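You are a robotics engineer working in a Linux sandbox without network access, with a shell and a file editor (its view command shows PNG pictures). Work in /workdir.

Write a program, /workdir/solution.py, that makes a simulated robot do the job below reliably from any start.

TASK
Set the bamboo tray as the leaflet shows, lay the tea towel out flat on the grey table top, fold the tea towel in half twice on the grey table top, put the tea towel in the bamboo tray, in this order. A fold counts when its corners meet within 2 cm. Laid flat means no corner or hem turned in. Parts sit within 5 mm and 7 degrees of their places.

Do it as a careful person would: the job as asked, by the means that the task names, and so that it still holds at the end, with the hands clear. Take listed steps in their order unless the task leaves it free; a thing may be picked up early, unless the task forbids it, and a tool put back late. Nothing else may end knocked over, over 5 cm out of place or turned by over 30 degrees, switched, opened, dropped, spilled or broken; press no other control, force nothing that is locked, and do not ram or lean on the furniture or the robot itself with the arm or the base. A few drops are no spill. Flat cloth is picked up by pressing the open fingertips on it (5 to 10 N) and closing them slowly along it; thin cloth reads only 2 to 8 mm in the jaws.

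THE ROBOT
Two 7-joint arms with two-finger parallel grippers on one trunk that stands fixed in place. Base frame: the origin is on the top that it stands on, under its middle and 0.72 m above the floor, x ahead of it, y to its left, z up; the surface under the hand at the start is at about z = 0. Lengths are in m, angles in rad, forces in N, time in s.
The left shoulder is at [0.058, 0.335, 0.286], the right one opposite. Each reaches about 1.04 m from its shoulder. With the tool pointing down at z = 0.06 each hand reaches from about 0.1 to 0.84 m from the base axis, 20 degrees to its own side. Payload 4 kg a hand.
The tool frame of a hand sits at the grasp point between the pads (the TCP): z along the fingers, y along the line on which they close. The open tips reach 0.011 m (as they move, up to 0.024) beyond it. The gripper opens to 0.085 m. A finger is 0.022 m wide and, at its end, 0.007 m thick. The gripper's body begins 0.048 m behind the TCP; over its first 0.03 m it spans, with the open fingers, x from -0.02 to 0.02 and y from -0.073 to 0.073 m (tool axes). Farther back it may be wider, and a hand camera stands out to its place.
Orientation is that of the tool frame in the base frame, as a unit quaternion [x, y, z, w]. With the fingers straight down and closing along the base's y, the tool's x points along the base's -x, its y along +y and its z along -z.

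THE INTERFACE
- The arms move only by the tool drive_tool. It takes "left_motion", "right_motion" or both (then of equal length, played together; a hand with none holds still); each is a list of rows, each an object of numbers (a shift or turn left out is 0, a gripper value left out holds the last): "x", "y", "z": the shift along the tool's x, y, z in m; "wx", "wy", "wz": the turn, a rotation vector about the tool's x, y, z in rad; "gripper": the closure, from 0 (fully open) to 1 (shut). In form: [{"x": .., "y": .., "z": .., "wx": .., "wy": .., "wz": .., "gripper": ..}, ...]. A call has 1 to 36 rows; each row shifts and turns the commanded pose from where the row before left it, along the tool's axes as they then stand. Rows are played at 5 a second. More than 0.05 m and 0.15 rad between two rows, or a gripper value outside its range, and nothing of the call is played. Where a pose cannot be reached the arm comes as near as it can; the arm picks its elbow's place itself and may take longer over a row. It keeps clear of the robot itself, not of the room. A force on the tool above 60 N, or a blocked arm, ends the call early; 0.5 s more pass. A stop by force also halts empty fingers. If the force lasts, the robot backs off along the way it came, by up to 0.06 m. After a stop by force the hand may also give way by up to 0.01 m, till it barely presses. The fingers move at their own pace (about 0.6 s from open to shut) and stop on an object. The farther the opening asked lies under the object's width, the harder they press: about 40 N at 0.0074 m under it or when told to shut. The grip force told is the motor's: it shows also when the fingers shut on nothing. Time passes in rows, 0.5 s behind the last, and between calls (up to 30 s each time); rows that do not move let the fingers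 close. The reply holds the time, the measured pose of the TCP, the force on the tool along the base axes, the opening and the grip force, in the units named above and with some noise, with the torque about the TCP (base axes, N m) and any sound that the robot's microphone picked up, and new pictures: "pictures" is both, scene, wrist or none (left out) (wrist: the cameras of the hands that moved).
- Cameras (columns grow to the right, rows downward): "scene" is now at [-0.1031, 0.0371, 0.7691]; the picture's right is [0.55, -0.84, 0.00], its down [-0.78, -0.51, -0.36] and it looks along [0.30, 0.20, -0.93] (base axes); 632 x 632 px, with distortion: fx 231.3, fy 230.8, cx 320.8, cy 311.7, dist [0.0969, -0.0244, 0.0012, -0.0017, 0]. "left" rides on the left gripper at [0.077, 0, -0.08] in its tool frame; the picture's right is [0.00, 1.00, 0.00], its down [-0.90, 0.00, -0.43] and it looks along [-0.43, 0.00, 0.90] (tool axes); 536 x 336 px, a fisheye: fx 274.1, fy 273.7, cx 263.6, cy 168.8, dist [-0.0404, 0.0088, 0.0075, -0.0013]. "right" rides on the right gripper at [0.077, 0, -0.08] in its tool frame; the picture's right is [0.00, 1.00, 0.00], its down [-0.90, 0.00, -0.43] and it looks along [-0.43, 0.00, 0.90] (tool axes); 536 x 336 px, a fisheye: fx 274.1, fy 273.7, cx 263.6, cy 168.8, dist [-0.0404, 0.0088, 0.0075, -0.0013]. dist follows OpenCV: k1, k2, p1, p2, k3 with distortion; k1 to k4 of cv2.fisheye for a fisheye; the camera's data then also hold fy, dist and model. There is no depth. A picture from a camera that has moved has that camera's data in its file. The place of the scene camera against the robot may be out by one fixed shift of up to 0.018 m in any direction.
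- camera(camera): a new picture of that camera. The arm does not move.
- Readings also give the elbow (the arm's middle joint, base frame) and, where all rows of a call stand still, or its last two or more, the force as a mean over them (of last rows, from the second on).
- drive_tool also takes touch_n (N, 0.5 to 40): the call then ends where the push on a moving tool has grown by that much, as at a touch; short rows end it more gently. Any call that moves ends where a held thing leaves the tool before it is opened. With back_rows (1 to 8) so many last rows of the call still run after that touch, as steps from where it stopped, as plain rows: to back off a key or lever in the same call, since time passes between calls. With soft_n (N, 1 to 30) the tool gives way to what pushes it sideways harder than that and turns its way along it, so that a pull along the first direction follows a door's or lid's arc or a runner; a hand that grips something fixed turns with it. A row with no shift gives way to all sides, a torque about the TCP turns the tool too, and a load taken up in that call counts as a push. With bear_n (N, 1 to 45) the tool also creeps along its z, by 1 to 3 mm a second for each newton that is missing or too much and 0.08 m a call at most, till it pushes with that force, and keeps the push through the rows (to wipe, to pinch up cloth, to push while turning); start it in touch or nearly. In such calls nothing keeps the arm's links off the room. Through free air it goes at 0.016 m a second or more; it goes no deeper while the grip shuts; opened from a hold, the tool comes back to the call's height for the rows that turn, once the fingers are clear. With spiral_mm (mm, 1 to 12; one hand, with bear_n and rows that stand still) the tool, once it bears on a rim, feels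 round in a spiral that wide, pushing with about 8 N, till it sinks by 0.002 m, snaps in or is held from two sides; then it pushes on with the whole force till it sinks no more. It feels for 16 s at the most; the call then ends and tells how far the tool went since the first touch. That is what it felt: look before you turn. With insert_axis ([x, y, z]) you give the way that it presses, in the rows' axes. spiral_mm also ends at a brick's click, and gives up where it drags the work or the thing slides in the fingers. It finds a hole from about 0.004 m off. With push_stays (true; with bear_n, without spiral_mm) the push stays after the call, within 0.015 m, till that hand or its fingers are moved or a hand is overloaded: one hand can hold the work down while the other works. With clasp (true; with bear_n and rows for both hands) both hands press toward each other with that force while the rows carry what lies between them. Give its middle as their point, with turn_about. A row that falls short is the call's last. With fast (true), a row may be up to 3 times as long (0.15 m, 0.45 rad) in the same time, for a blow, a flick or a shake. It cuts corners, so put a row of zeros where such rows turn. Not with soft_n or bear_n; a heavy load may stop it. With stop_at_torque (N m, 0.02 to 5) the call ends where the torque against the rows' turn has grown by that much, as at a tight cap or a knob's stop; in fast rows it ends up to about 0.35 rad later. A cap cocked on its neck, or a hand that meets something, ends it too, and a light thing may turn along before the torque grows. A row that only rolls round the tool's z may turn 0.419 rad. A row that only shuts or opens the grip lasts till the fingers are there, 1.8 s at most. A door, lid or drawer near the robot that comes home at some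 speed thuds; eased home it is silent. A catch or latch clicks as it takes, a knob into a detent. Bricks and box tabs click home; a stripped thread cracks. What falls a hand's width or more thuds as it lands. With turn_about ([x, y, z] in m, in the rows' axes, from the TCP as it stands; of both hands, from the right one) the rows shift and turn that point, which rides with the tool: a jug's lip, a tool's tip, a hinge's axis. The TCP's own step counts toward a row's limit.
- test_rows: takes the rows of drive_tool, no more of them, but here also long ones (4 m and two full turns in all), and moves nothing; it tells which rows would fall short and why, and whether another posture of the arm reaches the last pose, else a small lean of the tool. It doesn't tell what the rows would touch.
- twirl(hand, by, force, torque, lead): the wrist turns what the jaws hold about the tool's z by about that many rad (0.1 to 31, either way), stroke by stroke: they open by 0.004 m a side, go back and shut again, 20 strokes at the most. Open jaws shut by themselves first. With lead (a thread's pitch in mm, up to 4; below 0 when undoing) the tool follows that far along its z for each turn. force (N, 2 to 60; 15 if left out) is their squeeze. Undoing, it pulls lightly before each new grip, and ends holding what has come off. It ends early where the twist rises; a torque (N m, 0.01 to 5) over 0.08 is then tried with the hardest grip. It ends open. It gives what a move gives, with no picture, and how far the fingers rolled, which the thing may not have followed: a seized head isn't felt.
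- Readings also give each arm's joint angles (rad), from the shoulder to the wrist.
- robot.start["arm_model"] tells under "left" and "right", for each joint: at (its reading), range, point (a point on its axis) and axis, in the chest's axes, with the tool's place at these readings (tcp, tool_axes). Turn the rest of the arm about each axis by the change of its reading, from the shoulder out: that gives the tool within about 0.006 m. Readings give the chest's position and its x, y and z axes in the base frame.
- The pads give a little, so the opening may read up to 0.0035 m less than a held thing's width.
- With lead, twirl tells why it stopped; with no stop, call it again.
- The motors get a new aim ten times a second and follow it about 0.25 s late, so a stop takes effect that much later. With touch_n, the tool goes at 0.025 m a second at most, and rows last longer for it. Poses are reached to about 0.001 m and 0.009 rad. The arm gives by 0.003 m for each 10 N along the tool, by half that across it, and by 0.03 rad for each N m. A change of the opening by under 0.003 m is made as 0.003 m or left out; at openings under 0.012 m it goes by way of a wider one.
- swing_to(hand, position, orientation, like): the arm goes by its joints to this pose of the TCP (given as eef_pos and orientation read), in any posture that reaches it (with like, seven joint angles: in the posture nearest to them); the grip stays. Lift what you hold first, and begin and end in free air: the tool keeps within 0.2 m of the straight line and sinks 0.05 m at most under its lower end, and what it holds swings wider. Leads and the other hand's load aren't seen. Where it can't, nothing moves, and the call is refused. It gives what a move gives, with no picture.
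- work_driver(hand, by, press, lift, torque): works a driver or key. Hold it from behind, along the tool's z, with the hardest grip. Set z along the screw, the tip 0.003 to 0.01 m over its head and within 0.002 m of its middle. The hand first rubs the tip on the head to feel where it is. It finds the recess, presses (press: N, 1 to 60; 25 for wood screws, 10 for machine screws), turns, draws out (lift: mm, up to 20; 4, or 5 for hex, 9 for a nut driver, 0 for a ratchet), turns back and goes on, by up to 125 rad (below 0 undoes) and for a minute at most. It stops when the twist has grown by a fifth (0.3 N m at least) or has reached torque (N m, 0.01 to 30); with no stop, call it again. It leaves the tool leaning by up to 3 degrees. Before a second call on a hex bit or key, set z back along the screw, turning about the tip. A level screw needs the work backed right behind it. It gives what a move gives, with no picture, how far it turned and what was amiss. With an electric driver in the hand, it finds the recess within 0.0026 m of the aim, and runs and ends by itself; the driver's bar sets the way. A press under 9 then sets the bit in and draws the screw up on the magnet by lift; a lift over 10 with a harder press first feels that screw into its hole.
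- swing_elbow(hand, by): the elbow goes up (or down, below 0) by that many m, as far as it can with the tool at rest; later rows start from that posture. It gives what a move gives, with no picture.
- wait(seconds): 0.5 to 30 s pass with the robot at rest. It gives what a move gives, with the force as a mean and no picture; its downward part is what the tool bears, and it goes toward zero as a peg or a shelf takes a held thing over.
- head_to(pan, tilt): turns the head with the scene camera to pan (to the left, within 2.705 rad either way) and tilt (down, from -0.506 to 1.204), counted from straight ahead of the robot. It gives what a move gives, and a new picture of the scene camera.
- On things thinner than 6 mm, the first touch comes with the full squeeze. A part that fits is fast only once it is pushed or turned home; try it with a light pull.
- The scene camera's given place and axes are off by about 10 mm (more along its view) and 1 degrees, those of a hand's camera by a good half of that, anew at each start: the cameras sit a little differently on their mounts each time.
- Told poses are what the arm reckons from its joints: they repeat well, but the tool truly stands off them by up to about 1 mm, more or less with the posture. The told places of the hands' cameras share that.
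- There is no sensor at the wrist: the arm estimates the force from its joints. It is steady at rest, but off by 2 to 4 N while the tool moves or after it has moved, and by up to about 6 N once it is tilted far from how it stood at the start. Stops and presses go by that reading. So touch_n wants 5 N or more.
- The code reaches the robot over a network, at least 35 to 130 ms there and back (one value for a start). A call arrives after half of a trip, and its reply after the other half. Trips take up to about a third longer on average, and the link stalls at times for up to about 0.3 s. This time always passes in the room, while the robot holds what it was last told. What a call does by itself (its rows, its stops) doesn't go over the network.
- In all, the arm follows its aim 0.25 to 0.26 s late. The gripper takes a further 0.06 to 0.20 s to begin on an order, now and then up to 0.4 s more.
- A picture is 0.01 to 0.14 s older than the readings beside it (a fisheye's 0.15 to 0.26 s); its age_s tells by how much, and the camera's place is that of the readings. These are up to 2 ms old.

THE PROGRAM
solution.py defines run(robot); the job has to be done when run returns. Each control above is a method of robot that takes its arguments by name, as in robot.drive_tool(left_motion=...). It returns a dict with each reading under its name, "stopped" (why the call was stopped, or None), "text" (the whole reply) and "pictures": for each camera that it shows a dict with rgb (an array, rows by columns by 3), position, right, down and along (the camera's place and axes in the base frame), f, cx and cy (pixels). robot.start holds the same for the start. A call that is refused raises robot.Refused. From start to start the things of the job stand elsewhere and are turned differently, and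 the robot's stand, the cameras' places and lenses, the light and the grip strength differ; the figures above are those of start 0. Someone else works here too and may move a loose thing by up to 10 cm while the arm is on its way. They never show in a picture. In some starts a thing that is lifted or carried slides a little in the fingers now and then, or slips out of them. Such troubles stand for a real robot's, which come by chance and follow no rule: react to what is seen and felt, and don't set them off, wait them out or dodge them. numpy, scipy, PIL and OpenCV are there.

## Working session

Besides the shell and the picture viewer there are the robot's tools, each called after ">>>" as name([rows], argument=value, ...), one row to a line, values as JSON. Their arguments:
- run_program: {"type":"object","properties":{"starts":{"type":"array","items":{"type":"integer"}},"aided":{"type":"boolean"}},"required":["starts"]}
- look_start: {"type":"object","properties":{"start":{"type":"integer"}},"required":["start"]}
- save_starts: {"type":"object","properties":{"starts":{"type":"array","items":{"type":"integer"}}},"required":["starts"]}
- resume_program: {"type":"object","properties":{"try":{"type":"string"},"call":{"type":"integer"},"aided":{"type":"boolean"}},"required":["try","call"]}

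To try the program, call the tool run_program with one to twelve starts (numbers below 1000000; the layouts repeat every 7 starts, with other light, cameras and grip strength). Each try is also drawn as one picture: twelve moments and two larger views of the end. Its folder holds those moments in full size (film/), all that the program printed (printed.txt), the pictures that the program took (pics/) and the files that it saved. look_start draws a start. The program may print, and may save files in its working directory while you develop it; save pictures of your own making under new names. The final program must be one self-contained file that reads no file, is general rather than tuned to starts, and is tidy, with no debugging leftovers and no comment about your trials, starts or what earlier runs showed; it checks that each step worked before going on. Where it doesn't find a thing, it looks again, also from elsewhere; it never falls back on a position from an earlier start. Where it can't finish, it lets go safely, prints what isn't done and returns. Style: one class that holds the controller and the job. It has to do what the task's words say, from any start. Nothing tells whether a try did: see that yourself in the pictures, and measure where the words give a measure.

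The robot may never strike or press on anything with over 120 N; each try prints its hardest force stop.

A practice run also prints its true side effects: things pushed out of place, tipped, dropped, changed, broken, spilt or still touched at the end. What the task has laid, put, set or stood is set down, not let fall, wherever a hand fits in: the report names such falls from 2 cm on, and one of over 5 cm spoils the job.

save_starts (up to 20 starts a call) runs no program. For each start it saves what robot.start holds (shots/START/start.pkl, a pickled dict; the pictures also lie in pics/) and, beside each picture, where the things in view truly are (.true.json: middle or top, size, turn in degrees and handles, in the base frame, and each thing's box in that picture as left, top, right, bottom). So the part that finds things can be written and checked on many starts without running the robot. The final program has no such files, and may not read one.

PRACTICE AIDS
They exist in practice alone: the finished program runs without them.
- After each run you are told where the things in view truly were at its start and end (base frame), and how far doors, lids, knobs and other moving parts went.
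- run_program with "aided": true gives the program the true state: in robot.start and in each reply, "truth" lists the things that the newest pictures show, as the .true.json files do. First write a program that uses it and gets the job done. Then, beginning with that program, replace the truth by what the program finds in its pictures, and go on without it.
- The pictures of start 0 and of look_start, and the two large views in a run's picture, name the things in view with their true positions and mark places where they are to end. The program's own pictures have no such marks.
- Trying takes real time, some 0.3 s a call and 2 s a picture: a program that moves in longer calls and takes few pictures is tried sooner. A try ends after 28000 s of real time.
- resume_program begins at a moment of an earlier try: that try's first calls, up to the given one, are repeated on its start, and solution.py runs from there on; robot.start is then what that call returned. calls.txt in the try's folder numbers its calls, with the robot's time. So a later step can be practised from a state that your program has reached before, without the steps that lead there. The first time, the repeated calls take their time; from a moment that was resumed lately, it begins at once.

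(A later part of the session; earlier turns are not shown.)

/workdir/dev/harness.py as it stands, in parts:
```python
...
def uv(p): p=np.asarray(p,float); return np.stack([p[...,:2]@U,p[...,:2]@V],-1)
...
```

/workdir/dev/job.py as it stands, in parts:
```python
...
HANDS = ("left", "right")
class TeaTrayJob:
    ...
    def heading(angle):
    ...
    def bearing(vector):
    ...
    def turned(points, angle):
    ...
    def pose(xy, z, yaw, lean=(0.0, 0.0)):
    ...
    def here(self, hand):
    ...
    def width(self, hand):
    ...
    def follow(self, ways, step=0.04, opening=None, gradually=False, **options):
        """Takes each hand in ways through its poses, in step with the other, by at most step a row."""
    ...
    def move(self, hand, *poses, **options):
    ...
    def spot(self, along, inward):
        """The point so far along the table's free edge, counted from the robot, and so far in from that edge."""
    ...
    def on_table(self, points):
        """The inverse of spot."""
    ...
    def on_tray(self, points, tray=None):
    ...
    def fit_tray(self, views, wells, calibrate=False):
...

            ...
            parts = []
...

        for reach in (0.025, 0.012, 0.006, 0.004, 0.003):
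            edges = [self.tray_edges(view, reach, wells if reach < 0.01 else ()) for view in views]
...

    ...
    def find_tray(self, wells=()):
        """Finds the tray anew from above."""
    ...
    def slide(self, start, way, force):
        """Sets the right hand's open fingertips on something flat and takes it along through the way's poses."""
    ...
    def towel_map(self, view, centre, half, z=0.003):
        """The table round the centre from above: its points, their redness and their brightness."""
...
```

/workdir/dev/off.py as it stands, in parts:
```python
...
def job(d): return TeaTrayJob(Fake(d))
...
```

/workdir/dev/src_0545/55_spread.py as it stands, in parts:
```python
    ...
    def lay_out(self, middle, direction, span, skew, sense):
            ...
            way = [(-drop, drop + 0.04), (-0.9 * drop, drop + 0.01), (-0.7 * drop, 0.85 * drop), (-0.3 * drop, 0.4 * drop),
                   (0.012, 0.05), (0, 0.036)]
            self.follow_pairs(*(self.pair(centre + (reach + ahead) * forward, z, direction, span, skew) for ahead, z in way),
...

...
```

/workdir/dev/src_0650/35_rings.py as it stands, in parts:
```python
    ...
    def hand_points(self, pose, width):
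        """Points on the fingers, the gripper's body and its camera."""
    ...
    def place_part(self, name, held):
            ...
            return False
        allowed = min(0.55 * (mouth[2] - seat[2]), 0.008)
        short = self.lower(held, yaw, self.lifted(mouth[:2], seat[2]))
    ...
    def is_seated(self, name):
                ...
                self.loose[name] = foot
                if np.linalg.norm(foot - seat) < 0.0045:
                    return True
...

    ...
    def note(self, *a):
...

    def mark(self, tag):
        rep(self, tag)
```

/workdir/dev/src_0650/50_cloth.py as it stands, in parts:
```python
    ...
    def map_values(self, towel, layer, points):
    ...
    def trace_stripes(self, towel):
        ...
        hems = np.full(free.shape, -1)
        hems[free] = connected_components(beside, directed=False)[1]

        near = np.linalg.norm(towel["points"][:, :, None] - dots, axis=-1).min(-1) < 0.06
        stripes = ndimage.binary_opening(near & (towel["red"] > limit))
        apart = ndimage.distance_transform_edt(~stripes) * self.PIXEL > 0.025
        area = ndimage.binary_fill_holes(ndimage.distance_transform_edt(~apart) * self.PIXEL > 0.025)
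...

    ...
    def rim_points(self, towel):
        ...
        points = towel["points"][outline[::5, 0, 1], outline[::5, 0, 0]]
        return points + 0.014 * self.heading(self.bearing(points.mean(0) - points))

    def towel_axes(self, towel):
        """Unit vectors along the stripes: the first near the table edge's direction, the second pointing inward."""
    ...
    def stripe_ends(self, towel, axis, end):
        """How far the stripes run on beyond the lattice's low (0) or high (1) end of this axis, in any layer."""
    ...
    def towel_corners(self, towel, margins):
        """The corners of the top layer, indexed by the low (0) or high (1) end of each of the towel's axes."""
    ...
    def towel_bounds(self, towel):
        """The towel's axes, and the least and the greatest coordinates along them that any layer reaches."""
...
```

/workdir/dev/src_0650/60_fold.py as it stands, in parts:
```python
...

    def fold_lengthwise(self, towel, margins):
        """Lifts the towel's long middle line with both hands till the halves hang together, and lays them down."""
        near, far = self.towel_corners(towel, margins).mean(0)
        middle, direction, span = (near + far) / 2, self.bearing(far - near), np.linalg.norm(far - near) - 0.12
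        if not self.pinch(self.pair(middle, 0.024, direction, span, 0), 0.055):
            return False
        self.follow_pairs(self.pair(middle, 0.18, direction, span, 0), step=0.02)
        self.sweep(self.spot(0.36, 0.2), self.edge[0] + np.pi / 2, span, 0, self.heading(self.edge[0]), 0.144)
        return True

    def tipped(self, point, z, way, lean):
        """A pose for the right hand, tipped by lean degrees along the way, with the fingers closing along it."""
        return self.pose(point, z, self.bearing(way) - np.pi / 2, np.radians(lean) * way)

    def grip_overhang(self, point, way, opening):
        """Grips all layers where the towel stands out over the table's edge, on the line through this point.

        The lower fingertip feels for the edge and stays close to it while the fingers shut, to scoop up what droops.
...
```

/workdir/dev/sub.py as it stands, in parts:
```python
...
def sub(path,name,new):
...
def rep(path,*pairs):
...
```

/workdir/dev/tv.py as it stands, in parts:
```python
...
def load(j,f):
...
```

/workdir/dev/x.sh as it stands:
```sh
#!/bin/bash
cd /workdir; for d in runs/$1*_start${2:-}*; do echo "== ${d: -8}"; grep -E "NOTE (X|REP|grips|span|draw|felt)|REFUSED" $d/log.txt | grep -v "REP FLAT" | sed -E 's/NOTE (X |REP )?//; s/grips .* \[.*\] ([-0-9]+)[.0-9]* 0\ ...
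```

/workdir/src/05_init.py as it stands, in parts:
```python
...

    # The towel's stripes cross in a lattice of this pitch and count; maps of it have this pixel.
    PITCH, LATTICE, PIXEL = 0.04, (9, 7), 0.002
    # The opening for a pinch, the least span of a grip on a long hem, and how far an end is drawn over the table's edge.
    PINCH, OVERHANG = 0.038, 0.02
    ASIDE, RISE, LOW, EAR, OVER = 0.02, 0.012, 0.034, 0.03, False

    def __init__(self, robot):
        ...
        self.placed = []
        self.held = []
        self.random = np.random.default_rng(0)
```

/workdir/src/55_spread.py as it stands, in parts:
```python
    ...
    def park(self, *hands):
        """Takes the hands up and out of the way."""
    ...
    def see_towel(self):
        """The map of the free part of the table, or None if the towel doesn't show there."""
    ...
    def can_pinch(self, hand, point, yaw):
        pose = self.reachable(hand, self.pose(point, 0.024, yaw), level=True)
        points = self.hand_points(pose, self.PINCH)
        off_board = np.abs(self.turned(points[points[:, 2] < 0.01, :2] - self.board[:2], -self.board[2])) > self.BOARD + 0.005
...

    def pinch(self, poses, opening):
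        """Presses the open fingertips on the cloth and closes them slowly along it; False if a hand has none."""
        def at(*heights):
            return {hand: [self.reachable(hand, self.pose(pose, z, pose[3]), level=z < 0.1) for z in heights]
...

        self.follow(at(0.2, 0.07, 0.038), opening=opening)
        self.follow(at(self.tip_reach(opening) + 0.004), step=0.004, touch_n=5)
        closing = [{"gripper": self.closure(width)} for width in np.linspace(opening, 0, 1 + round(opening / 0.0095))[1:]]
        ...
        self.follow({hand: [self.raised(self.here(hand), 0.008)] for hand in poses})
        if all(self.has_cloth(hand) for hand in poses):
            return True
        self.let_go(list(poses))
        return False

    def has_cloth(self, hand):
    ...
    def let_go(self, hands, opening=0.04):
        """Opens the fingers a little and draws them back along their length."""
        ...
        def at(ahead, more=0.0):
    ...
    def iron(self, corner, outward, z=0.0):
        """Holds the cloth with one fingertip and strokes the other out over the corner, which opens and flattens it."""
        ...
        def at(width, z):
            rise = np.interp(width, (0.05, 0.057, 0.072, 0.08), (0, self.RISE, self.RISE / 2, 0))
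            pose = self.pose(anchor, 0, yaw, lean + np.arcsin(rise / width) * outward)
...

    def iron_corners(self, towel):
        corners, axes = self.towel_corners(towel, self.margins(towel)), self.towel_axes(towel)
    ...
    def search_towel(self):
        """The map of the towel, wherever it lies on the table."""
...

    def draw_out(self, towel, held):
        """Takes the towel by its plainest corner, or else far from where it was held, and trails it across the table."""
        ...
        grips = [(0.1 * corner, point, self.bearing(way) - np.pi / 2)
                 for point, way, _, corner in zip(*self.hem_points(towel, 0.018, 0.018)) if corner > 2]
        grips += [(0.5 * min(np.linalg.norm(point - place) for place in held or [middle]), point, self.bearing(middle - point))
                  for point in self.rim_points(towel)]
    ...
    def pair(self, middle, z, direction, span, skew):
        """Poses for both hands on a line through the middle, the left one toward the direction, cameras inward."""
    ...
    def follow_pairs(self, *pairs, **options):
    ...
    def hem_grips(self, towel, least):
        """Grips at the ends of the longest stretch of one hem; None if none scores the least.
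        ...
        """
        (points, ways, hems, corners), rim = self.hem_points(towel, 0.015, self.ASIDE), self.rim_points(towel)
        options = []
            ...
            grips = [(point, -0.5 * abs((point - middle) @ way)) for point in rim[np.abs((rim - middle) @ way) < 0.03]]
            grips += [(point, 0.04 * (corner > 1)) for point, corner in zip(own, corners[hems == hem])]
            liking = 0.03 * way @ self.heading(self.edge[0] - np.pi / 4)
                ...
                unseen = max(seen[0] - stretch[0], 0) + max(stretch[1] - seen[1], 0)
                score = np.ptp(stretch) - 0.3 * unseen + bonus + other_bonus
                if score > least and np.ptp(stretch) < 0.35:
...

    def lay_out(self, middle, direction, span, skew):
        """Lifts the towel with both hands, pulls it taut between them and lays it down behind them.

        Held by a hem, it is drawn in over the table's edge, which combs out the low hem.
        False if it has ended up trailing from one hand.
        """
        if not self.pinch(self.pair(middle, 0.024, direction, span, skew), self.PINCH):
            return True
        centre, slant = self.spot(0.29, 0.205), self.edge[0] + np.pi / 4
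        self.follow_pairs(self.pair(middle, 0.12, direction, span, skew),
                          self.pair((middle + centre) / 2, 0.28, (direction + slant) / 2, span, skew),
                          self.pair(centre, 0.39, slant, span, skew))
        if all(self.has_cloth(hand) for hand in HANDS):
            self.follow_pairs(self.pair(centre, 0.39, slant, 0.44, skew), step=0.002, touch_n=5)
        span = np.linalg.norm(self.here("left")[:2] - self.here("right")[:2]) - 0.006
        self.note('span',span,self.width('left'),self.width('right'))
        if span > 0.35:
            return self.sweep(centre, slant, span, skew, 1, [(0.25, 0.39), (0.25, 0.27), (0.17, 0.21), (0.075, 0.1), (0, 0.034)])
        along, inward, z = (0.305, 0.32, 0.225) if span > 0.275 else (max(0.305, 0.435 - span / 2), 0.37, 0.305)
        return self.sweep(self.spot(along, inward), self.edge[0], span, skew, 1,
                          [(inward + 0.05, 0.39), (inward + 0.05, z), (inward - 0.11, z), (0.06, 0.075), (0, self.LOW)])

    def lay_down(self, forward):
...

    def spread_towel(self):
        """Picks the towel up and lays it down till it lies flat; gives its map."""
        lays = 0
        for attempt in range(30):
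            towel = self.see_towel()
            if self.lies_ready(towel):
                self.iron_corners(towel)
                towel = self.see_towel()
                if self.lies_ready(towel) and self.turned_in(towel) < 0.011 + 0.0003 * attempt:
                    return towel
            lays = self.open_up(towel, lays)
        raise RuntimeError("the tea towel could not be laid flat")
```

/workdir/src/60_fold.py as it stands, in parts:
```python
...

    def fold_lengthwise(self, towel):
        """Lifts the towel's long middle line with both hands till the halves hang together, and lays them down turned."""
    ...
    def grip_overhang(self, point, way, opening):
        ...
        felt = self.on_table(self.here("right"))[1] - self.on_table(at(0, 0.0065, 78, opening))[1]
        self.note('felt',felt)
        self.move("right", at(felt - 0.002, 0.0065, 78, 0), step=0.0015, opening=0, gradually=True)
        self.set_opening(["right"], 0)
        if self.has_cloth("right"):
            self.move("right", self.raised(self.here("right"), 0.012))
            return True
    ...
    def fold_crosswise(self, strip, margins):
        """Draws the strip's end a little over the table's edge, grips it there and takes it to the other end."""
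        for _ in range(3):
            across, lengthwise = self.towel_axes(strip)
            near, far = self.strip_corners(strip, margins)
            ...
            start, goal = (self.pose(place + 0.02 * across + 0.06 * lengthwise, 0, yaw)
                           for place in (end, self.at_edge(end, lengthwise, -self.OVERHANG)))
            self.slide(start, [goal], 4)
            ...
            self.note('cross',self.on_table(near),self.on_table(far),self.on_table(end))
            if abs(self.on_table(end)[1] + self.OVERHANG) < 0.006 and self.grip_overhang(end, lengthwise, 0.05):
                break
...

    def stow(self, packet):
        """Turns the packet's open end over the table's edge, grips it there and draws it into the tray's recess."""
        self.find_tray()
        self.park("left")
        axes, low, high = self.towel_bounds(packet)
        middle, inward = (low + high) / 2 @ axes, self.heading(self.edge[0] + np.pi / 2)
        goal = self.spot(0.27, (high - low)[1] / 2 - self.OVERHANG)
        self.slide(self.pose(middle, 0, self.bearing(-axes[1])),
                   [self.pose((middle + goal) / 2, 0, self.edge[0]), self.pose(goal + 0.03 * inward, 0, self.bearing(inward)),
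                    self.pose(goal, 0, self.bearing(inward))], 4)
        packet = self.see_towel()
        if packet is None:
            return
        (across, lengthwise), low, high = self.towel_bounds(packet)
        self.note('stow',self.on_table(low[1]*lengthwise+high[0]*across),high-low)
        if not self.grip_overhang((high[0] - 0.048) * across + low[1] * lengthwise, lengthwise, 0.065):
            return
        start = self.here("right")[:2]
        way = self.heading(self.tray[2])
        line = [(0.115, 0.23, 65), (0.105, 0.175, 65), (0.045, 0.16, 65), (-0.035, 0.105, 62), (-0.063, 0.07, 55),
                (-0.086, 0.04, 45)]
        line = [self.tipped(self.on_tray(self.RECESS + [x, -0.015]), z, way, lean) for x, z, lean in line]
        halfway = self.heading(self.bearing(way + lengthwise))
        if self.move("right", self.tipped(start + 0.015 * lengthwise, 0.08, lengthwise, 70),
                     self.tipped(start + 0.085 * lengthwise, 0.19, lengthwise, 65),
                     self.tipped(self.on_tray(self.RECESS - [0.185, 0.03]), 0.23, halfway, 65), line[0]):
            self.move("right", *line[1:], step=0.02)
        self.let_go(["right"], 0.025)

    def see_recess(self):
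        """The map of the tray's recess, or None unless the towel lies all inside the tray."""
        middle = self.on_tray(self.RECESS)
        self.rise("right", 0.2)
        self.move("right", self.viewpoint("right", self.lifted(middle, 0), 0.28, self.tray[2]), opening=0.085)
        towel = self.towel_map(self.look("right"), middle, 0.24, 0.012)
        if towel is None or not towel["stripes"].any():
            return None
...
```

```bash
cd /workdir && dev/x.sh 056 | sed -E 's/a[0-9]+l[0-9]+ //g; s/ z \[[^]]*\]//' | cut -c1-260
```

```text
== _start74
draw .55 g69:38 s42 .58 g81:27 s28 .84 g3:31 s32
  open 283 0*2/1/z12 1:5/0/z1 2:-1/1/z1 3*13/-0/z10 seen 5 RW
  iron 291 0*2/1/z11 1:4/0/z1 2:-1/1/z1 3*4/0/z9 seen 5 RW
  FOLD1 307 01:6/6|12 23:-4/-8|13 0.51 0.014 draw .41 g44:35 s43 .49 g8:25 s28
  open 355 0:-3/-2/z1 1*-1/-1/z1 2*14/6/z24 3:13/-6/z18 seen 7 W g-3:31 s32
  open 372 0:5/10/z1 1*0/-2/z1 2*2/-0/z9 3:9/-0/z15 seen 19 W g10:29 s29
  open 389 0*2/4/z7 1:2/-1/z9 2:1/0/z1 3*9/3/z8 seen 11 RW
  FOLD1 405 01:4/-8|9 23:-10/14|17 0.51 0.017 draw .48 g61:31 s31
  open 436 0*-1/-13/z14 1:3/-3/z1 2:3/1/z7 3*17/-1/z9 seen 16 RW
  iron 444 0*-2/-10/z14 1:3/-0/z1 2:3/1/z8 3*18/-2/z9 seen 16 RW g-5:31 s31
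  open 461 0:1/4/z1 1*15/-12/z17 2*1/1/z4 3:9/4/z1 seen 28 RW
  iron 469 0:-0/2/z1 1*12/-5/z17 2*1/1/z4 3:7/5/z1 seen 16 W g4:32 s33
  open 486 0*10/-12/z19 1:3/-1/z1 2:2/0/z9 3*18/-2/z9 seen 20 RW
  iron 494 0*8/-10/z19 1:3/-1/z1 2:1/1/z9 3*16/-3/z9 seen 19 RW g-2:31 s31 
== _start75
draw .51 g60:37 .52 g43:18 .52 g41:16 .52 draw .46 g43:34 s38 .55 g94:21 .53 g89:21 s21 .8 g97:28 s30 .84 g0:24 s24 .77 g1:27 s27 .89 draw .3 draw .59 g65:38 s43 .54 g107:23 s24 .92 g100:29 .92 g99:30 s30 .79 g4:24 s24 
== _start76
draw .54 g72:37 s42 .57 g-7:24 s24 .88 g84:29 s30 .9 g7:26 s27 .81 g-5:25 s27 .79 draw .44 g74:25 s30 .57 g35:20 s20 .61 g9:20 s20 .55 draw .34 draw .46 g113:17 s17 .73 g94:31 s32
  open 429 0*-2/-9/z8 1:3/0/z1 2:3/4/z5 3*3/-1/z1 seen 5 RW
  FOLD1 445 01:2/11|12 23:-7/-7|10 0.51 0.014 draw 
== _start77
draw .53 g64:39 s43 .52 g77:30 s32 .84 g7:30 s30
  open 267 0*0/-4/z3 1:-0/-3/z1 2:0/1/z1 3*16/-1/z15 seen 10 RW
  iron 275 0*1/-3/z2 1:1/-4/z1 2:-1/-0/z1 3*6/-0/z15 seen 3 RW
  FOLD1over 290 01:15/-2|16 23:-8/-2|8 0.52 0.019 draw .42 g46:29 s31 .42 g-5:28 s29 .44 g3:28 s29 .41 g5:27 s28 .43 g3:26 s27 .42 g4:29 s29 .41 draw .43 g98:22 s23 .47 g-0:25 s33 .52 g-1:34 s34 
== _start78
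draw .54 g64:39 s43 .58 g79:27 s28 .91 g11:32 s33
  open 284 0*0/-6/z12 1:2/-3/z2 2:4/1/z4 3*0/-3/z1 seen 3 RW
  FOLD1over 299 01:20/-3|20 23:-8/-1|9 0.51 0.018 draw .59 g47:22 s21 .41 g15:20 s22 .47 g7:24 .48 draw .26 draw .37 g71:19 .38 g69:22 s24 .76 g16:28 s29
  open 433 0*-1/-4/z7 1:-2/-2/z1 2:3/2/z1 3*7/-1/z4 seen 6 RW
  FOLD1 449 01:5/18|19 23:-6/-15|17 0.51 0.017 draw .46 g47:37 s42 
== _start79
draw .52 g60:38 s43 .55 g13:30 s31 .44 g0:31 s33 .7 g-13:19 .7 draw .48 g74:35 .48 g40:22 .48 draw .47 g35:33 s38 .54 g-4:22 s23
  open 363 0:-2/-3/z9 1:0/-0/z1 2*-1/-2/z3 3*2/2/z8 seen 2 W g93:31 s32
  open 380 0*-0/-4/z9 1:1/1/z1 2:-1/-5/z2 3*6/2/z13 seen 6 RW
  FOLD1 396 01:1/9|11 23:-2/-11|11 0.51 0.014 draw .4 g66:22 s23 .86 g94:29 s30 .86 g8:25 s25 .74 g9:22 s24 
== _start80
draw .55 g64:39 s43 .59 g80:31 s31
  open 250 0:-2/2/z1 1*8/-2/z16 2*5/9/z15 3:1/1/z5 seen 4 RW
  FOLD1over 265 01:14/4|15 23:-18/-9|21 0.51 0.016 draw .43 g71:34 s38 .52 g85:21 s21
  open 313 0*19/11/z24 1*4/-6/z15 2:8/-11/z1 3:1/-0/z1 seen 16 W g98:28 span 0.3 0.0022 0.0022 .84 g7:32 s32
  open 347 0:-0/0/z6 1*-2/-2/z1 2*18/17/z1 3:-1/-1/z1 seen 12 RW g-3:29 s30
  open 364 0*-2/5/z6 1:-2/3/z2 2:14/-8/z18 3*17/-9/z19 seen 18 W g-3:29 s29
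  open 381 0:-4/-2/z1 1*7/7/z1 2*6/4/z1 3:4/-1/z2 seen 19 RW
  FOLD1 397 01:5/-25|25 23:-22/21|33 0.53 0.016 draw .41 g47:36 s41 .58 g8:30 s29 .42 g-2:32 s32 
== _start81
draw .55 g46:37 s43 .55 g12:28 s28 .41 g-17:30 s35 .54 g49:33 s37 .76 g-13:20 s20 .86 g-5:20 s20
  open 315 0:0/-3/z7 1:7/-6/z1 2*-1/4/z9 3*12/1/z14 seen 29 W g97:28 s28
  open 332 0*-1/2/z5 1:7/0/z1 2:4/-2/z9 3*13/1/z14 seen 15 RW
  iron 340 0*-1/1/z5 1:7/0/z1 2:3/-2/z9 3*4/1/z12 seen 8 RW
  FOLD1 356 01:8/26|27 23:-57/-21|62 0.53 0.028 draw .46 g70:37 s41 .45 g-2:19 s19 .66 g77:18 s18 .6 draw .26 draw .41 g68:26 s27 
== _start82
draw .56 g67:38 s43 .6 g93:30 s31
  open 250 0:-2/1/z1 1*3/-1/z12 2*4/3/z10 3:2/0/z2 seen 8 RW
  FOLD1 266 01:-1/11|16 23:3/-10|12 0.51 0.019 draw .49 g45:25 s27 .85 g7:29 s29
  open 314 0*36/38/z27 1:-1/-2/z4 2:7/-4/z3 3*8/-3/z14 seen 29 RW
  iron 322 0*19/22/z32 1:-6/-5/z4 2:4/-4/z2 3*5/-2/z13 seen 29 R g3:31 s30 .89 g4:31 s33
  open 356 0*4/7/z14 1:3/1/z1 2:2/-3/z1 3*9/-6/z17 seen 21 RW
  FOLD1 372 01:6/-2|16 23:7/6|22 0.52 0.024 draw .42 g44:22 s22 .56 g13:23 s27 .85 g4:29 s29
  open 438 0*-4/6/z6 1:14/-1/z10 2:3/-3/z3 3*10/-10/z18 seen 19 RW
  iron 446 0*-3/5/z6 1:2/-0/z10 2:2/-4/z2 3*10/-9/z18 seen 19 RW
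  FOLD1over 461 01:-18/-2|20 23:5/-1|6 0.52 0.019 draw 
== _start83
draw .44 g66:39 s43 .57 g77:29 s31 .89 g4:31 s32
  open 267 0*0/-7/z12 1:1/-1/z1 2:2/0/z1 3*1/-1/z2 seen 3 RW
  FOLD1 283 01:6/12|17 23:-8/-8|11 0.51 0.015 draw .28 g52:20 s19 .35 g0:24 s26 .42 g1:30 s32 .39 draw .39 g3:22 s27 .62 g-13:28 .6 g-4:28 s30 .88 g4:31 s31
  open 424 0*13/-18/z17 1:0/-2/z1 2:-1/2/z1 3*1/-3/z4 seen 19 RW
  iron 432 0*3/-7/z13 1:1/-3/z1 2:-1/2/z1 3*1/-2/z4 seen 19 RW
  FOLD1 448 01:-4/11|13 23:-13/-16|20 0.52 0.017 draw .35 g57:27 s29 
== _start84
draw .57 g49:38 s40 .54 g79:28 s29
  open 263 0:-1/3/z1 1*3/-1/z12 2*7/6/z12 3:3/-1/z4 seen 13 RW
  FOLD1 279 01:-4/11|16 23:4/-8|11 0.52 0.02 draw .58 g53:36 .58 g63:30 s35 .6 g20:30 s32 .83 g5:29 s29
  open 354 0:-2/-3/z1 1*-2/-7/z1 2*16/18/z1 3:1/-0/z2 seen 11 RW g3:32 s32
  open 371 0*0/5/z13 1:1/3/z8 2:4/-1/z9 3*6/-4/z17 seen 21 RW
  FOLD1 387 01:0/-14|17 23:2/9|19 0.51 0.019 draw .35 g48:34 s39 .52 g0:22 s24
  open 435 0:6/6/z1 1:7/0/z13 2*7/-1/z14 3*28/-0/z25 seen 16 W g92:26 s27 .89 g-10:31 s33 
== _start85
draw .54 g62:38 s43 .57 g77:31 s31 .88 g9:32 s33
  open 266 0*2/-3/z1 1:2/-0/z1 2:4/-2/z1 3*3/-5/z1 seen 2 RW
  FOLD1over 281 01:13/-2|15 23:-11/-4|12 0.51 0.018 draw .53 g18:33 s36 .73 g21:28 s28 .82 g11:31 s31 .78 g8:30 s30 .86 g-6:29 s29
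  open 379 0*-1/2/z2 1:2/-0/z14 2:6/-5/z1 3*16/-8/z19 seen 18 RW
  iron 387 0*-1/2/z1 1:2/1/z15 2:4/-7/z1 3*10/-5/z18 seen 29 W g0:27 s27
  open 404 0:9/6/z19 1*-1/-3/z1 2*3/1/z7 3:4/0/z1 seen 19 W g12:29 s30 .89 g7:31 s32
  open 438 0:1/-2/z8 1*-3/-4/z1 2*4/1/z12 3:3/0/z1 seen 4 RW
  FOLD1 454 01:-9/-12|15 23:3/7|10 0.52 0.018 draw .46 g41:34 s41 
```

```bash
cd /workdir && RES=0.0021 python3 dev/ts.py 8 056_start75 056_start76 056_start79 056_start81 && cat dev/t12.py && cat /tmp/l1 | wc
```

```text
import sys; sys.path.insert(0,'/workdir/dev')
from tv import *
ims=[]
for f in sys.argv[3:]:
    j=job(os.path.dirname(f)); j.note=lambda *a:None; v=load(j,f); j.board=np.r_[j.spot(-0.01,0.125),j.edge[0]]; j.placed=list(j.PARTS)
    def extra(im,px,tm):
        g=tm and j.hem_grips(tm,0.2); cv2.putText(im,f[-24:-10],(2,12),0,0.45,(0,0,0),1)
        if g:
            m,d=g[0],j.heading(g[1])*g[2]/2
            cv2.circle(im,px(m+d),7,(255,0,255),2); cv2.circle(im,px(m-d),7,(0,255,255),2)
    ims.append(draw(j,v,H=0.245,m=(0.3,-0.14),res=float(sys.argv[2]),extra=extra)[0])
mont(ims,int(sys.argv[1]))
      0      12     503
```

View /workdir/v/a.png

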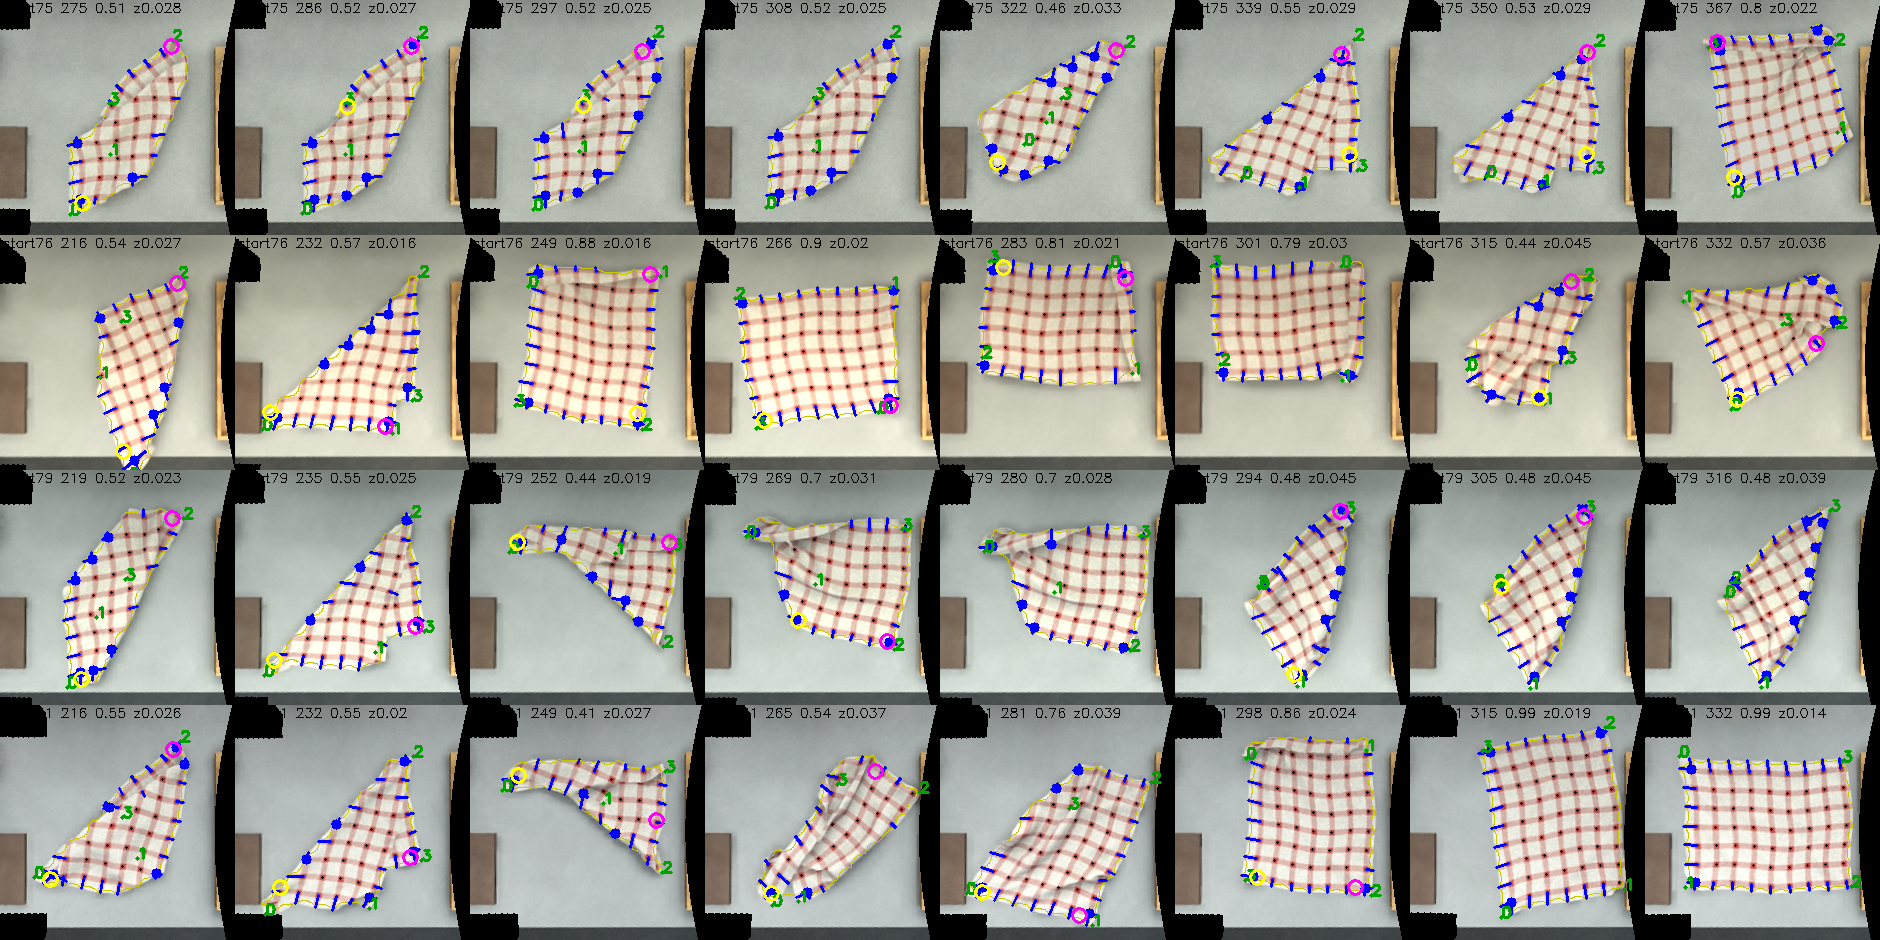

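```bash
cd /workdir && cat > dev/t15.py <<'E'
import sys,re; sys.path.insert(0,'/workdir/dev')
from tv import *
from multiprocessing import Pool
def one(R):
    j=job(R); j.note=lambda *a:None; out=[]
    for f in sorted(glob.glob(R+'/p0*right.pkl')):
        v=load(j,f); t=v['truth'].get('tea towel')
        if not t or abs(v['pose'][2]-0.36)>0.01 or abs(uv(v['pose'])[0]-0.35)>0.02: continue
        m=j.towel_map(v,j.spot(0.31,0.2),0.34)
        if m is None: continue
        out.append(dict(f=f,m=m,t=t,edge=j.edge,tray=j.tray))
    return out
if __name__=='__main__':
    D=sum(Pool(4).map(one,sorted(glob.glob('/workdir/runs/056*'))),[]); pickle.dump(D,open('/tmp/maps56.pkl','wb')); print(len(D))
E
nproc; time python3 dev/t15.py; cat > dev/t16.py <<'E'
import pickle,numpy as np
D=pickle.load(open('/tmp/maps56.pkl','rb')); A=[]
for d in D:
    m=d['m']; c=np.array(d['t']['own_corners'])[:,:2]
    if d['t']['lies_open']<0.7: continue
    for h in np.unique(m['hems'][m['hems']>=0]):
        i,k=np.nonzero(m['hems']==h)
        if len(i)<3: continue
        L=m['lengths'][i,k]; E=m['dots'][i]+m['ways'][i,k]*L[:,None]; best=9
        for a in range(4):
            p,q=c[a],c[(a+1)%4]; n=np.array([-(q-p)[1],(q-p)[0]]); n/=np.linalg.norm(n); best=min(best,np.median(abs((E-p)@n)))
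        A.append((best<0.008,best>0.016,np.median(L),np.median(np.minimum(abs(L-0.0145),abs(L-0.0265))),np.std(L),len(i)))
A=np.array(A)
for k in (0,1):
    B=A[A[:,k]>0]; print(len(B),np.histogram(B[:,2]*1e3,np.arange(7,34))[0],np.percentile(B[:,3]*1e3,[10,25,50,75,90]),np.percentile(B[:,4]*1e3,[10,25,50,75,90]).round(1))
E
python3 dev/t16.py
```

```text
2
197
204 [ 0  0  0  0  0  0  8 50 27  1  0  1  0  1  0  0  1  4 38 54 19  0  0  0
  0  0] [0.5 0.5 0.5 1.5 1.5] [0.5 0.7 0.9 1.3 1.8]
32 [0 1 1 2 1 3 1 9 1 1 1 1 2 2 2 0 1 0 0 1 0 0 1 1 0 0] [0.5 0.5 2.5 4.5 5.4] [0.5 0.8 1.9 2.7 4.9]
real	0m26.285s
user	0m42.138s
sys	0m7.238s
```

```bash
cd /workdir && for d in runs/05[1-5]*; do awk -v d=${d: -11} '/NOTE (stow|cross)/{s=$0} /NOTE felt/{f=$3; getline; getline; match($0,/ w[0-9.]+/); print d, substr(s,6,60), "felt",f, substr($0,RSTART,RLENGTH)} /NOTE REP (FOLD2|STOWED|IRON2)/{print "      ",$0}' $d/log.txt; done | grep -A1 " stow " | cut -c1-200 | head -70
```

```text
054_start51 stow [0.3185, -0.0244] [0.1442, 0.3422] felt 0.003  w0.0329
       NOTE REP STOWED 376 01:-12/8|14 23:12/45|50 z [4, 2, -18, 1] 0.52 0.029
--
054_start52 stow [0.3389, -0.0223] [0.1448, 0.1854] felt 0.0008  w0.0037
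       NOTE REP STOWED 457 02:-3/-3|10 03:3/-8|15 23:6/-6|9 z [7, 7, 16, 19] 0.29 0.041
--
054_start53 stow [0.3353, -0.0237] [0.1459, 0.1868] felt 0.0012  w0.0032
       NOTE REP STOWED 347 02:1/-4|6 03:1/-8|8 23:0/-4|5 z [7, 9, 12, 9] 0.29 0.048
--
054_start56 stow [0.337, -0.0245] [0.1444, 0.18] felt 0.0009  w0.0125
       NOTE REP STOWED 379 01:23/-4|24 02:-11/8|17 03:-2/-5|6 12:-35/12|38 13:-25/-1|25 23:9/-13|18 z [17, 15, 7, 15] 0.29 0.032
--
054_start57 stow [0.3395, -0.0382] [0.1533, 0.1847] felt 0.005  w0.036
       NOTE REP STOWED 374 01:-2/4|17 02:9/12|17 03:-10/23|28 12:11/8|16 13:-8/19|21 23:-19/11|22 z [0, -16, -8, -13] 0.28 0.03
--
054_start59 stow [0.3469, -0.0241] [0.1582, 0.1889] felt -0.0002  w0.0043
       NOTE REP STOWED 425 01:47/-16|49 02:-1/-18|18 03:30/-30|47 12:-47/-2|47 13:-16/-15|30 23:31/-13|38 z [9, 8, 10, 28] 0.27 0.05
--
054_start60 stow [0.3377, -0.0304] [0.1482, 0.1869] felt 0.0013  w0.0067
       NOTE REP STOWED 379 01:6/-8|10 02:1/-9|18 03:34/8|38 12:-6/-1|14 13:28/16|35 23:33/18|38 z [23, 21, 8, 7] 0.27 0.043
--
054_start61 stow [0.33, -0.0305] [0.1455, 0.1808] felt 0.0017  w0.004
       NOTE REP STOWED 361 01:37/-6|40 02:7/10|14 03:16/-3|17 12:-30/16|39 13:-22/4|29 23:8/-13|15 z [13, 26, 7, 7] 0.27 0.03
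--
055_start62 stow [0.3495, -0.0198] [0.1576, 0.1634] felt 0.0011  w0.0032
       NOTE REP STOWED 381 01:-1/7|7 02:-11/13|17 12:-9/6|11 13:90/76|117 z [9, 8, 9, 7] 0.28 0.05
--
055_start71 stow [0.3351, -0.0281] [0.1577, 0.1854] felt 0.0003  w0.0043
       NOTE REP STOWED 398 01:13/-5|14 02:-1/-4|5 03:14/-18|24 12:-15/1|15 13:1/-13|14 23:16/-14|21 z [7, 9, 9, 11] 0.28 0.027
--
055_start73 stow [0.3324, -0.0311] [0.1441, 0.1778] felt 0.0045  w0.0345
       NOTE REP STOWED 412 01:-30/37|48 02:-8/4|9 03:-2/16|17 12:22/-33|41 13:28/-21|36 23:6/13|14 z [-3, 5, -3, -7] 0.27 0.027
```

```bash
cd /workdir && cp -r src dev/src_0745 && cat > /tmp/ed.py <<'E'
import sys; sys.path.insert(0,'/workdir/dev')
from sub import *
rep('src/05_init.py','''    # The towel's stripes cross in a lattice of this pitch and count; maps of it have this pixel.
    PITCH, LATTICE, PIXEL = 0.04, (9, 7), 0.002
    # The opening for a pinch, the least span of a grip on a long hem, and how far an end is drawn over the table's edge.
    PINCH, OVERHANG = 0.038, 0.02
    ASIDE, RISE, LOW, EAR, OVER = 0.02, 0.012, 0.034, 0.03, False
''','''    # The towel's stripes cross in a lattice of this pitch and count, and run on to a hem by one of these margins.
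    PITCH, LATTICE, MARGINS = 0.04, (9, 7), np.array([0.0145, 0.026])
    # The pixel of the towel's maps, and the opening for a pinch.
    PIXEL, PINCH = 0.002, 0.038
    SKEW = 0.2
''','''        self.held = []
''','''        self.held = []
        self.deeper = 0.0
''')
rep('src/50_cloth.py','''        hems[free] = connected_components(beside, directed=False)[1]
''','''        hems[free] = connected_components(beside, directed=False)[1]
        for hem in np.unique(hems[free]):
            if np.median(np.abs(lengths[hems == hem][:, None] - self.MARGINS).min(1)) > 0.003:
                hems[hems == hem] = -1
''')
sub('src/50_cloth.py','hem_points','''
    def hem_points(self, towel):
        """For each stripe that ends at a hem: a point to pinch it at, the way out, and the hem's number.

        Fourth comes how many stripes show on both hems of the corner that the stripe is next to, if any;
        there the point keeps its distance from the other hem, too.
        """
        hems = towel["hems"]
        counts = np.bincount(hems.ravel() + 1)[hems + 1] * (hems >= 0)
        dots, arms = np.nonzero(counts > 1)
        ahead, beside = (towel["ways"] * ((counts > 1) * (towel["lengths"] - inset - self.deeper))[..., None]
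                         for inset in (0.016, 0.022))
        points = towel["dots"][dots] + ahead[dots, arms] + beside[dots, arms - 1] + beside[dots, arms - 3]
        corners = np.minimum(counts[dots, arms], np.maximum(counts[dots, arms - 1], counts[dots, arms - 3]))
        return points, towel["ways"][dots, arms], hems[dots, arms], corners
''')
rep('src/50_cloth.py','points + 0.014 * self.heading','points + (0.014 + 1.5 * self.deeper) * self.heading')
rep('src/55_spread.py','self.hem_points(towel, 0.018, 0.018)','self.hem_points(towel)','self.hem_points(towel, 0.015, self.ASIDE)','self.hem_points(towel)',
 '0.04 * (corner > 1)','0.07 * (corner > 1)','- 0.3 * unseen','- 0.55 * unseen','self.RISE, self.RISE / 2','0.012, 0.006','(0, self.LOW)','(0, 0.036)',
 '''        self.follow(at(0.2, 0.07, 0.038), opening=opening)
''','''        opening += self.deeper
        self.follow(at(0.2, 0.07, 0.038), opening=opening)
''','''        if all(self.has_cloth(hand) for hand in poses):
            return True
        self.let_go(list(poses))
        return False
''','''        caught = all(self.has_cloth(hand) for hand in poses)
        self.deeper = 0.0 if caught else min(self.deeper + 0.008, 0.024)
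        if not caught:
            self.let_go(list(poses))
        return caught
''','''        """Presses the open fingertips on the cloth and closes them slowly along it; False if a hand has none."""
''','''        """Presses the open fingertips on the cloth and closes them slowly along it.

        False if a hand has none; the next pinch is then wider, and farther in from the hem.
        """
''','self.hand_points(pose, self.PINCH)','self.hand_points(pose, self.PINCH + self.deeper)')
sub('src/55_spread.py','iron_corners','''
    def iron_corners(self, towel, corners):
        """Irons these corners of the towel, each given by the low (0) or high (1) end of its axes."""
        places, axes = self.towel_corners(towel, self.margins(towel)), self.towel_axes(towel)
        for ends in corners:
            self.iron(places[ends], (2 * np.array(ends) - 1) @ axes / np.sqrt(2))
''')
sub('src/55_spread.py','lay_out','''
    def lay_out(self, middle, direction, span, skew):
        """Lifts the pinched towel with both hands, pulls it taut between them and lays it down behind them.

        Held by a hem, it is drawn in over the table's edge, which combs out the low hem.
        False if it has ended up trailing from one hand.
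        """
        centre, slant = self.spot(0.283, 0.198), self.edge[0] + np.pi / 4
        self.follow_pairs(self.pair(middle, 0.12, direction, span - 0.006, skew),
                          self.pair((middle + centre) / 2, 0.28, (direction + slant) / 2, span - 0.006, skew),
                          self.pair(centre, 0.39, slant, span - 0.006, skew))
        if all(self.has_cloth(hand) for hand in HANDS):
            self.follow_pairs(self.pair(centre, 0.39, slant, 0.43, skew), step=0.0013, touch_n=5)
        span = np.linalg.norm(self.here("left")[:2] - self.here("right")[:2]) - 0.005
        self.note('span',span,self.width('left'),self.width('right'))
        if span > 0.35:
            return self.sweep(centre, slant, span, skew, 1,
                              [(0.25, 0.39), (0.25, 0.27), (0.17, 0.21), (0.085, 0.135), (0.04, 0.085), (0, 0.034)])
        along, inward, z = (0.305, 0.32, 0.225) if span > 0.275 else (max(0.305, 0.435 - span / 2), 0.37, 0.305)
        return self.sweep(self.spot(along, inward), self.edge[0], span, skew, 1,
                          [(inward + 0.05, 0.39), (inward + 0.05, z), (inward - 0.11, z), (0.06, 0.075), (0, 0.036)])
''')
sub('src/55_spread.py','open_up','')
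sub('src/55_spread.py','spread_towel','''
    def spread_towel(self):
        """Picks the towel up and lays it down till it lies flat; gives its map.

        When laying no longer brings more of its crossings to light, it is drawn out anew by another part.
        """
        most, idle, allowed = 0, 0, 0.012
        for _ in range(40):
            towel = self.see_towel()
            self.mark('SEEN')
            if self.lies_ready(towel):
                hems, corners = self.turned_in(towel)
                if max(hems, corners.max()) < 0.035:
                    self.iron_corners(towel, [ends for ends in np.ndindex(2, 2) if ends[1] or corners[ends] > 0.008])
                    towel = self.see_towel()
                    self.mark('IRONED')
                    if self.lies_ready(towel) and max(map(np.max, self.turned_in(towel))) < allowed:
                        return towel
                    allowed = min(allowed + 0.003, 0.022)
            shown = 0 if towel is None else len(towel["dots"])
            grips = None
            if shown <= 5:
                towel = self.search_towel()
            elif most == 0:
                grips = self.diagonal_grips(towel) or self.hem_grips(towel, 0.15)
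            elif shown > most + 3 or idle < (2 if shown < 48 else 8):
                grips = self.hem_grips(towel, 0.15)
            if grips is None:
                self.draw_out(towel)
                most = 0
            elif self.pinch(self.pair(grips[0], 0.024, *grips[1:]), self.PINCH):
                idle = 1 if shown > most + 3 else idle + 1
                most = max(most, shown) if self.lay_out(*grips) else 0
            self.held = [self.here(hand)[:2] for hand in HANDS if self.here(hand)[2] < 0.15]
        raise RuntimeError("the tea towel could not be laid flat")
''')
rep('src/55_spread.py','def draw_out(self, towel, held)','def draw_out(self, towel)','in held or [middle]','in self.held or [middle]')
sub('src/50_cloth.py','turned_in','''
    def cloth_reach(self, towel, point, way):
        """How far beyond the point the cloth's outline lies along the way."""
        steps = np.arange(0.025, -0.036, -0.001)
        light, red = (self.map_values(towel, layer, point + np.outer(steps, way)) for layer in ("light", "red"))
        table = np.fmax.accumulate(np.minimum(light, 0.1))
        return steps[np.argmax((light > table + 0.06) | (red > 0.15) | (steps == steps[-1]))]

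    def turned_in(self, towel):
        """How much is missing from the open towel's hems where that is most, and from each of its corners."""
        margins = self.margins(towel)
        hems = [margins[axis, end] - self.stripe_ends(towel, axis, end).min() for axis, end in np.ndindex(2, 2)]
        hems += list(self.PITCH - margins.sum(1))
        places, steps = self.towel_corners(towel, margins), np.arange(-0.012, 0.03, 0.001)
        corners = np.zeros((2, 2))
        for ends in np.ndindex(2, 2):
            line = places[ends] + np.outer(steps, (1 - 2 * np.array(ends)) @ self.towel_axes(towel))
            light, red = (self.map_values(towel, layer, line) for layer in ("light", "red"))
            corners[ends] = steps[np.argmax((light > light[:4].mean() + 0.08) | (red > 0.15) | (steps == steps[-1]))]
        self.note('missing',np.array(hems)*1e3,corners.ravel()*1e3)
        return max(hems), corners
''')
sub('src/60_fold.py','fold_lengthwise','''
    def fold_lengthwise(self, towel, margins):
        """Lifts the towel's long middle line with both hands till the halves hang together, and lays them down turned.

        Hanging skews the weave toward the corners with equal margins; the pinch is set askew to make up for that.
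        """
        right, left = self.towel_corners(towel, margins).mean(1)
        middle, direction, span = (left + right) / 2, self.bearing(left - right), np.linalg.norm(left - right) - 0.06
        skew = -self.SKEW * np.sign(np.prod(np.diff(margins)))
        if not self.pinch(self.pair(middle, 0.024, direction, span, skew), 0.055):
            return False
        self.follow_pairs(self.pair(middle, 0.19, direction, span, 0), step=0.02)
        self.mark('HUNG')
        self.follow_pairs(self.pair(self.spot(0.26, 0.18), 0.19, self.edge[0] + np.pi / 4, span, 0), step=0.025)
        return self.sweep(self.spot(0.41, 0.19), self.edge[0] + np.pi / 2, span, 0, -1,
                          [(0.23, 0.19), (0.23, 0.158), (0.17, 0.135), (0.11, 0.11), (0.04, 0.065), (0, 0.034)])
''')
rep('src/60_fold.py','''        self.note('felt',felt)
        self.move("right", at(felt - 0.002, 0.0065, 78, 0), step=0.0015, opening=0, gradually=True)
''','''        self.note('felt',felt)
        tips = min(felt, 0.0015) - 0.002
        self.move("right", at(tips, 0.0065, 78, opening))
        self.move("right", at(tips, 0.0065, 78, 0), step=0.0015, opening=0, gradually=True)
''','''        for _ in range(3):
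            across, lengthwise = self.towel_axes(strip)''','''        overhang = 0.02
        for _ in range(3):
            across, lengthwise = self.towel_axes(strip)''','lengthwise, -self.OVERHANG)','lengthwise, -overhang)','[1] + self.OVERHANG) <','[1] + overhang) <')
sub('src/60_fold.py','stow','''
    def stow(self, packet):
        """Turns the packet's open end over the table's edge, grips it there and draws it into the tray's recess."""
        self.find_tray()
        self.park("left")
        inward = self.heading(self.edge[0] + np.pi / 2)
        axes, low, high = self.towel_bounds(packet)
        half, middle = (high - low)[1] / 2, (low + high) / 2 @ axes
        goal = self.spot(0.27, half - 0.028)
        way = [self.pose(middle, 0, self.bearing(-axes[1])), self.pose((middle + goal) / 2, 0, self.edge[0])]
        for _ in range(3):
            way += [self.pose(goal + back * inward, 0, self.bearing(inward)) for back in (0.035, 0)]
            self.slide(way[0], way[1:], 4)
            packet = self.see_towel()
            if packet is None:
                return
            (across, lengthwise), low, high = self.towel_bounds(packet)
            self.note('stow',self.on_table(low[1]*lengthwise+high[0]*across),high-low)
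            self.mark('TURNED')
            if self.grip_overhang((high[0] - 0.048) * across + low[1] * lengthwise, lengthwise, 0.065):
                break
            way = [self.pose((low + high)[0] / 2 * across + (high[1] - half) * lengthwise, 0, self.bearing(lengthwise))]
        else:
            return
        start = self.here("right")[:2]
        way = self.heading(self.tray[2])
        line = [(0.115, 0.23, 65), (0.105, 0.175, 65), (0.045, 0.16, 65), (-0.035, 0.105, 62), (-0.063, 0.07, 55),
                (-0.086, 0.04, 45)]
        line = [self.tipped(self.on_tray(self.RECESS + [x, -0.015]), z, way, lean) for x, z, lean in line]
        halfway = self.heading(self.bearing(way + lengthwise))
        if self.move("right", self.tipped(start + 0.015 * lengthwise, 0.08, lengthwise, 70),
                     self.tipped(start + 0.085 * lengthwise, 0.19, lengthwise, 65),
                     self.tipped(self.on_tray(self.RECESS - [0.185, 0.03]), 0.23, halfway, 65), line[0]):
            self.move("right", *line[1:], step=0.02)
        self.let_go(["right"], 0.025)
''')
rep('src/35_rings.py','allowed = min(0.55 * (mouth[2] - seat[2]), 0.008)','allowed = 0.0035','''np.linalg.norm(foot - seat) < 0.0045''','''np.linalg.norm(foot - seat) < (0.0045 if "into" in part else 0.0036)''')
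rep('src/35_rings.py','''    def mark(self, tag):
        rep(self, tag)''','''    def mark(self, tag):
        mark(self, tag)''')
E
python3 /tmp/ed.py; grep -h "NOTE short" runs/05[3-6]*/log.txt | awk '{n[$3]++; if($4>m[$3])m[$3]=$4; if($4<l[$3])l[$3]=$4} END{for(k in n)print k,n[k],l[k],m[k]}'; grep -h "NOTE short" runs/05[3-6]*/log.txt | awk '$4>0.002||$4<-0.003' | cut -c1-120 | sort | head -40; sed -n '/def turned_in/,$p' src/50_cloth.py | tail -28
```

```text
jar 59 -0.0003 0.0113
lid 48 -0.0008 0.0004
infuser 49 -0.0007 0.0391
timer 52 -0.0005 0.0118
cup 50 -0.0003 0.0073
bowl 51 -0.003 0.0212
NOTE short bowl 0.0048 stopped in row 2 (left hand): it sank and bears again, or is held from two sides; the commanded p
NOTE short bowl 0.0077
NOTE short bowl 0.0119
NOTE short bowl 0.0212
NOTE short cup 0.0068
NOTE short cup 0.0073
NOTE short infuser 0.0021
NOTE short infuser 0.0391
NOTE short jar 0.0042
NOTE short jar 0.0101
NOTE short jar 0.0101
NOTE short jar 0.0102
NOTE short jar 0.0103
NOTE short jar 0.0104
NOTE short jar 0.0104
NOTE short jar 0.0105
NOTE short jar 0.0105
NOTE short jar 0.0106
NOTE short jar 0.0107
NOTE short jar 0.0113
NOTE short timer 0.0024
NOTE short timer 0.0025
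NOTE short timer 0.0108
NOTE short timer 0.0111
NOTE short timer 0.0112
NOTE short timer 0.0115
NOTE short timer 0.0118
        for ends in np.ndindex(2, 2):
            line = places[ends] + np.outer(steps, (1 - 2 * np.array(ends)) @ self.towel_axes(towel))
            light, red = (self.map_values(towel, layer, line) for layer in ("light", "red"))
            corners[ends] = steps[np.argmax((light > light[:4].mean() + 0.08) | (red > 0.15) | (steps == steps[-1]))]
        self.note('missing',np.array(hems)*1e3,corners.ravel()*1e3)
        return max(hems), corners

    def towel_bounds(self, towel):
        """The towel's axes, and the least and the greatest coordinates along them that any layer reaches."""
        axes = self.towel_axes(towel)
        return axes, *np.percentile(towel["points"][towel["stripes"]] @ axes.T, (0.2, 99.8), axis=0)

    def outer_corner(self, towel, ends):
        """The corner of the outline round all layers, at the low (0) or high (1) end of each of the towel's axes."""
        ways = self.towel_axes(towel) * (2 * np.array(ends) - 1)[:, None]
        places = towel["points"][towel["stripes"]] @ ways.T
        near = np.linalg.norm(places - places[places.sum(1).argmax()], axis=1) < 0.06
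        return np.percentile(places[near], 99, axis=0) @ ways

    def is_folded(self, towel, size, corners):
        """Whether the folded towel has this size, and its layers meet at these corners (ends: top layer's margins)."""
        if towel is None or min(towel["lattice"].shape[:2]) < 3:
            return False
        _, low, high = self.towel_bounds(towel)
        gaps = [self.stripe_ends(towel, axis, ends[axis])[-ends[1 - axis]] - margins[axis]
                for ends, margins in corners.items() for axis in (0, 1)]
        self.note('folded', (high - low - size) * 1e3, np.array(gaps) * 1e3, towel['lattice'].shape)
        return np.abs(high - low - size).max() < 0.024 and np.abs(gaps).max() < 0.02
```

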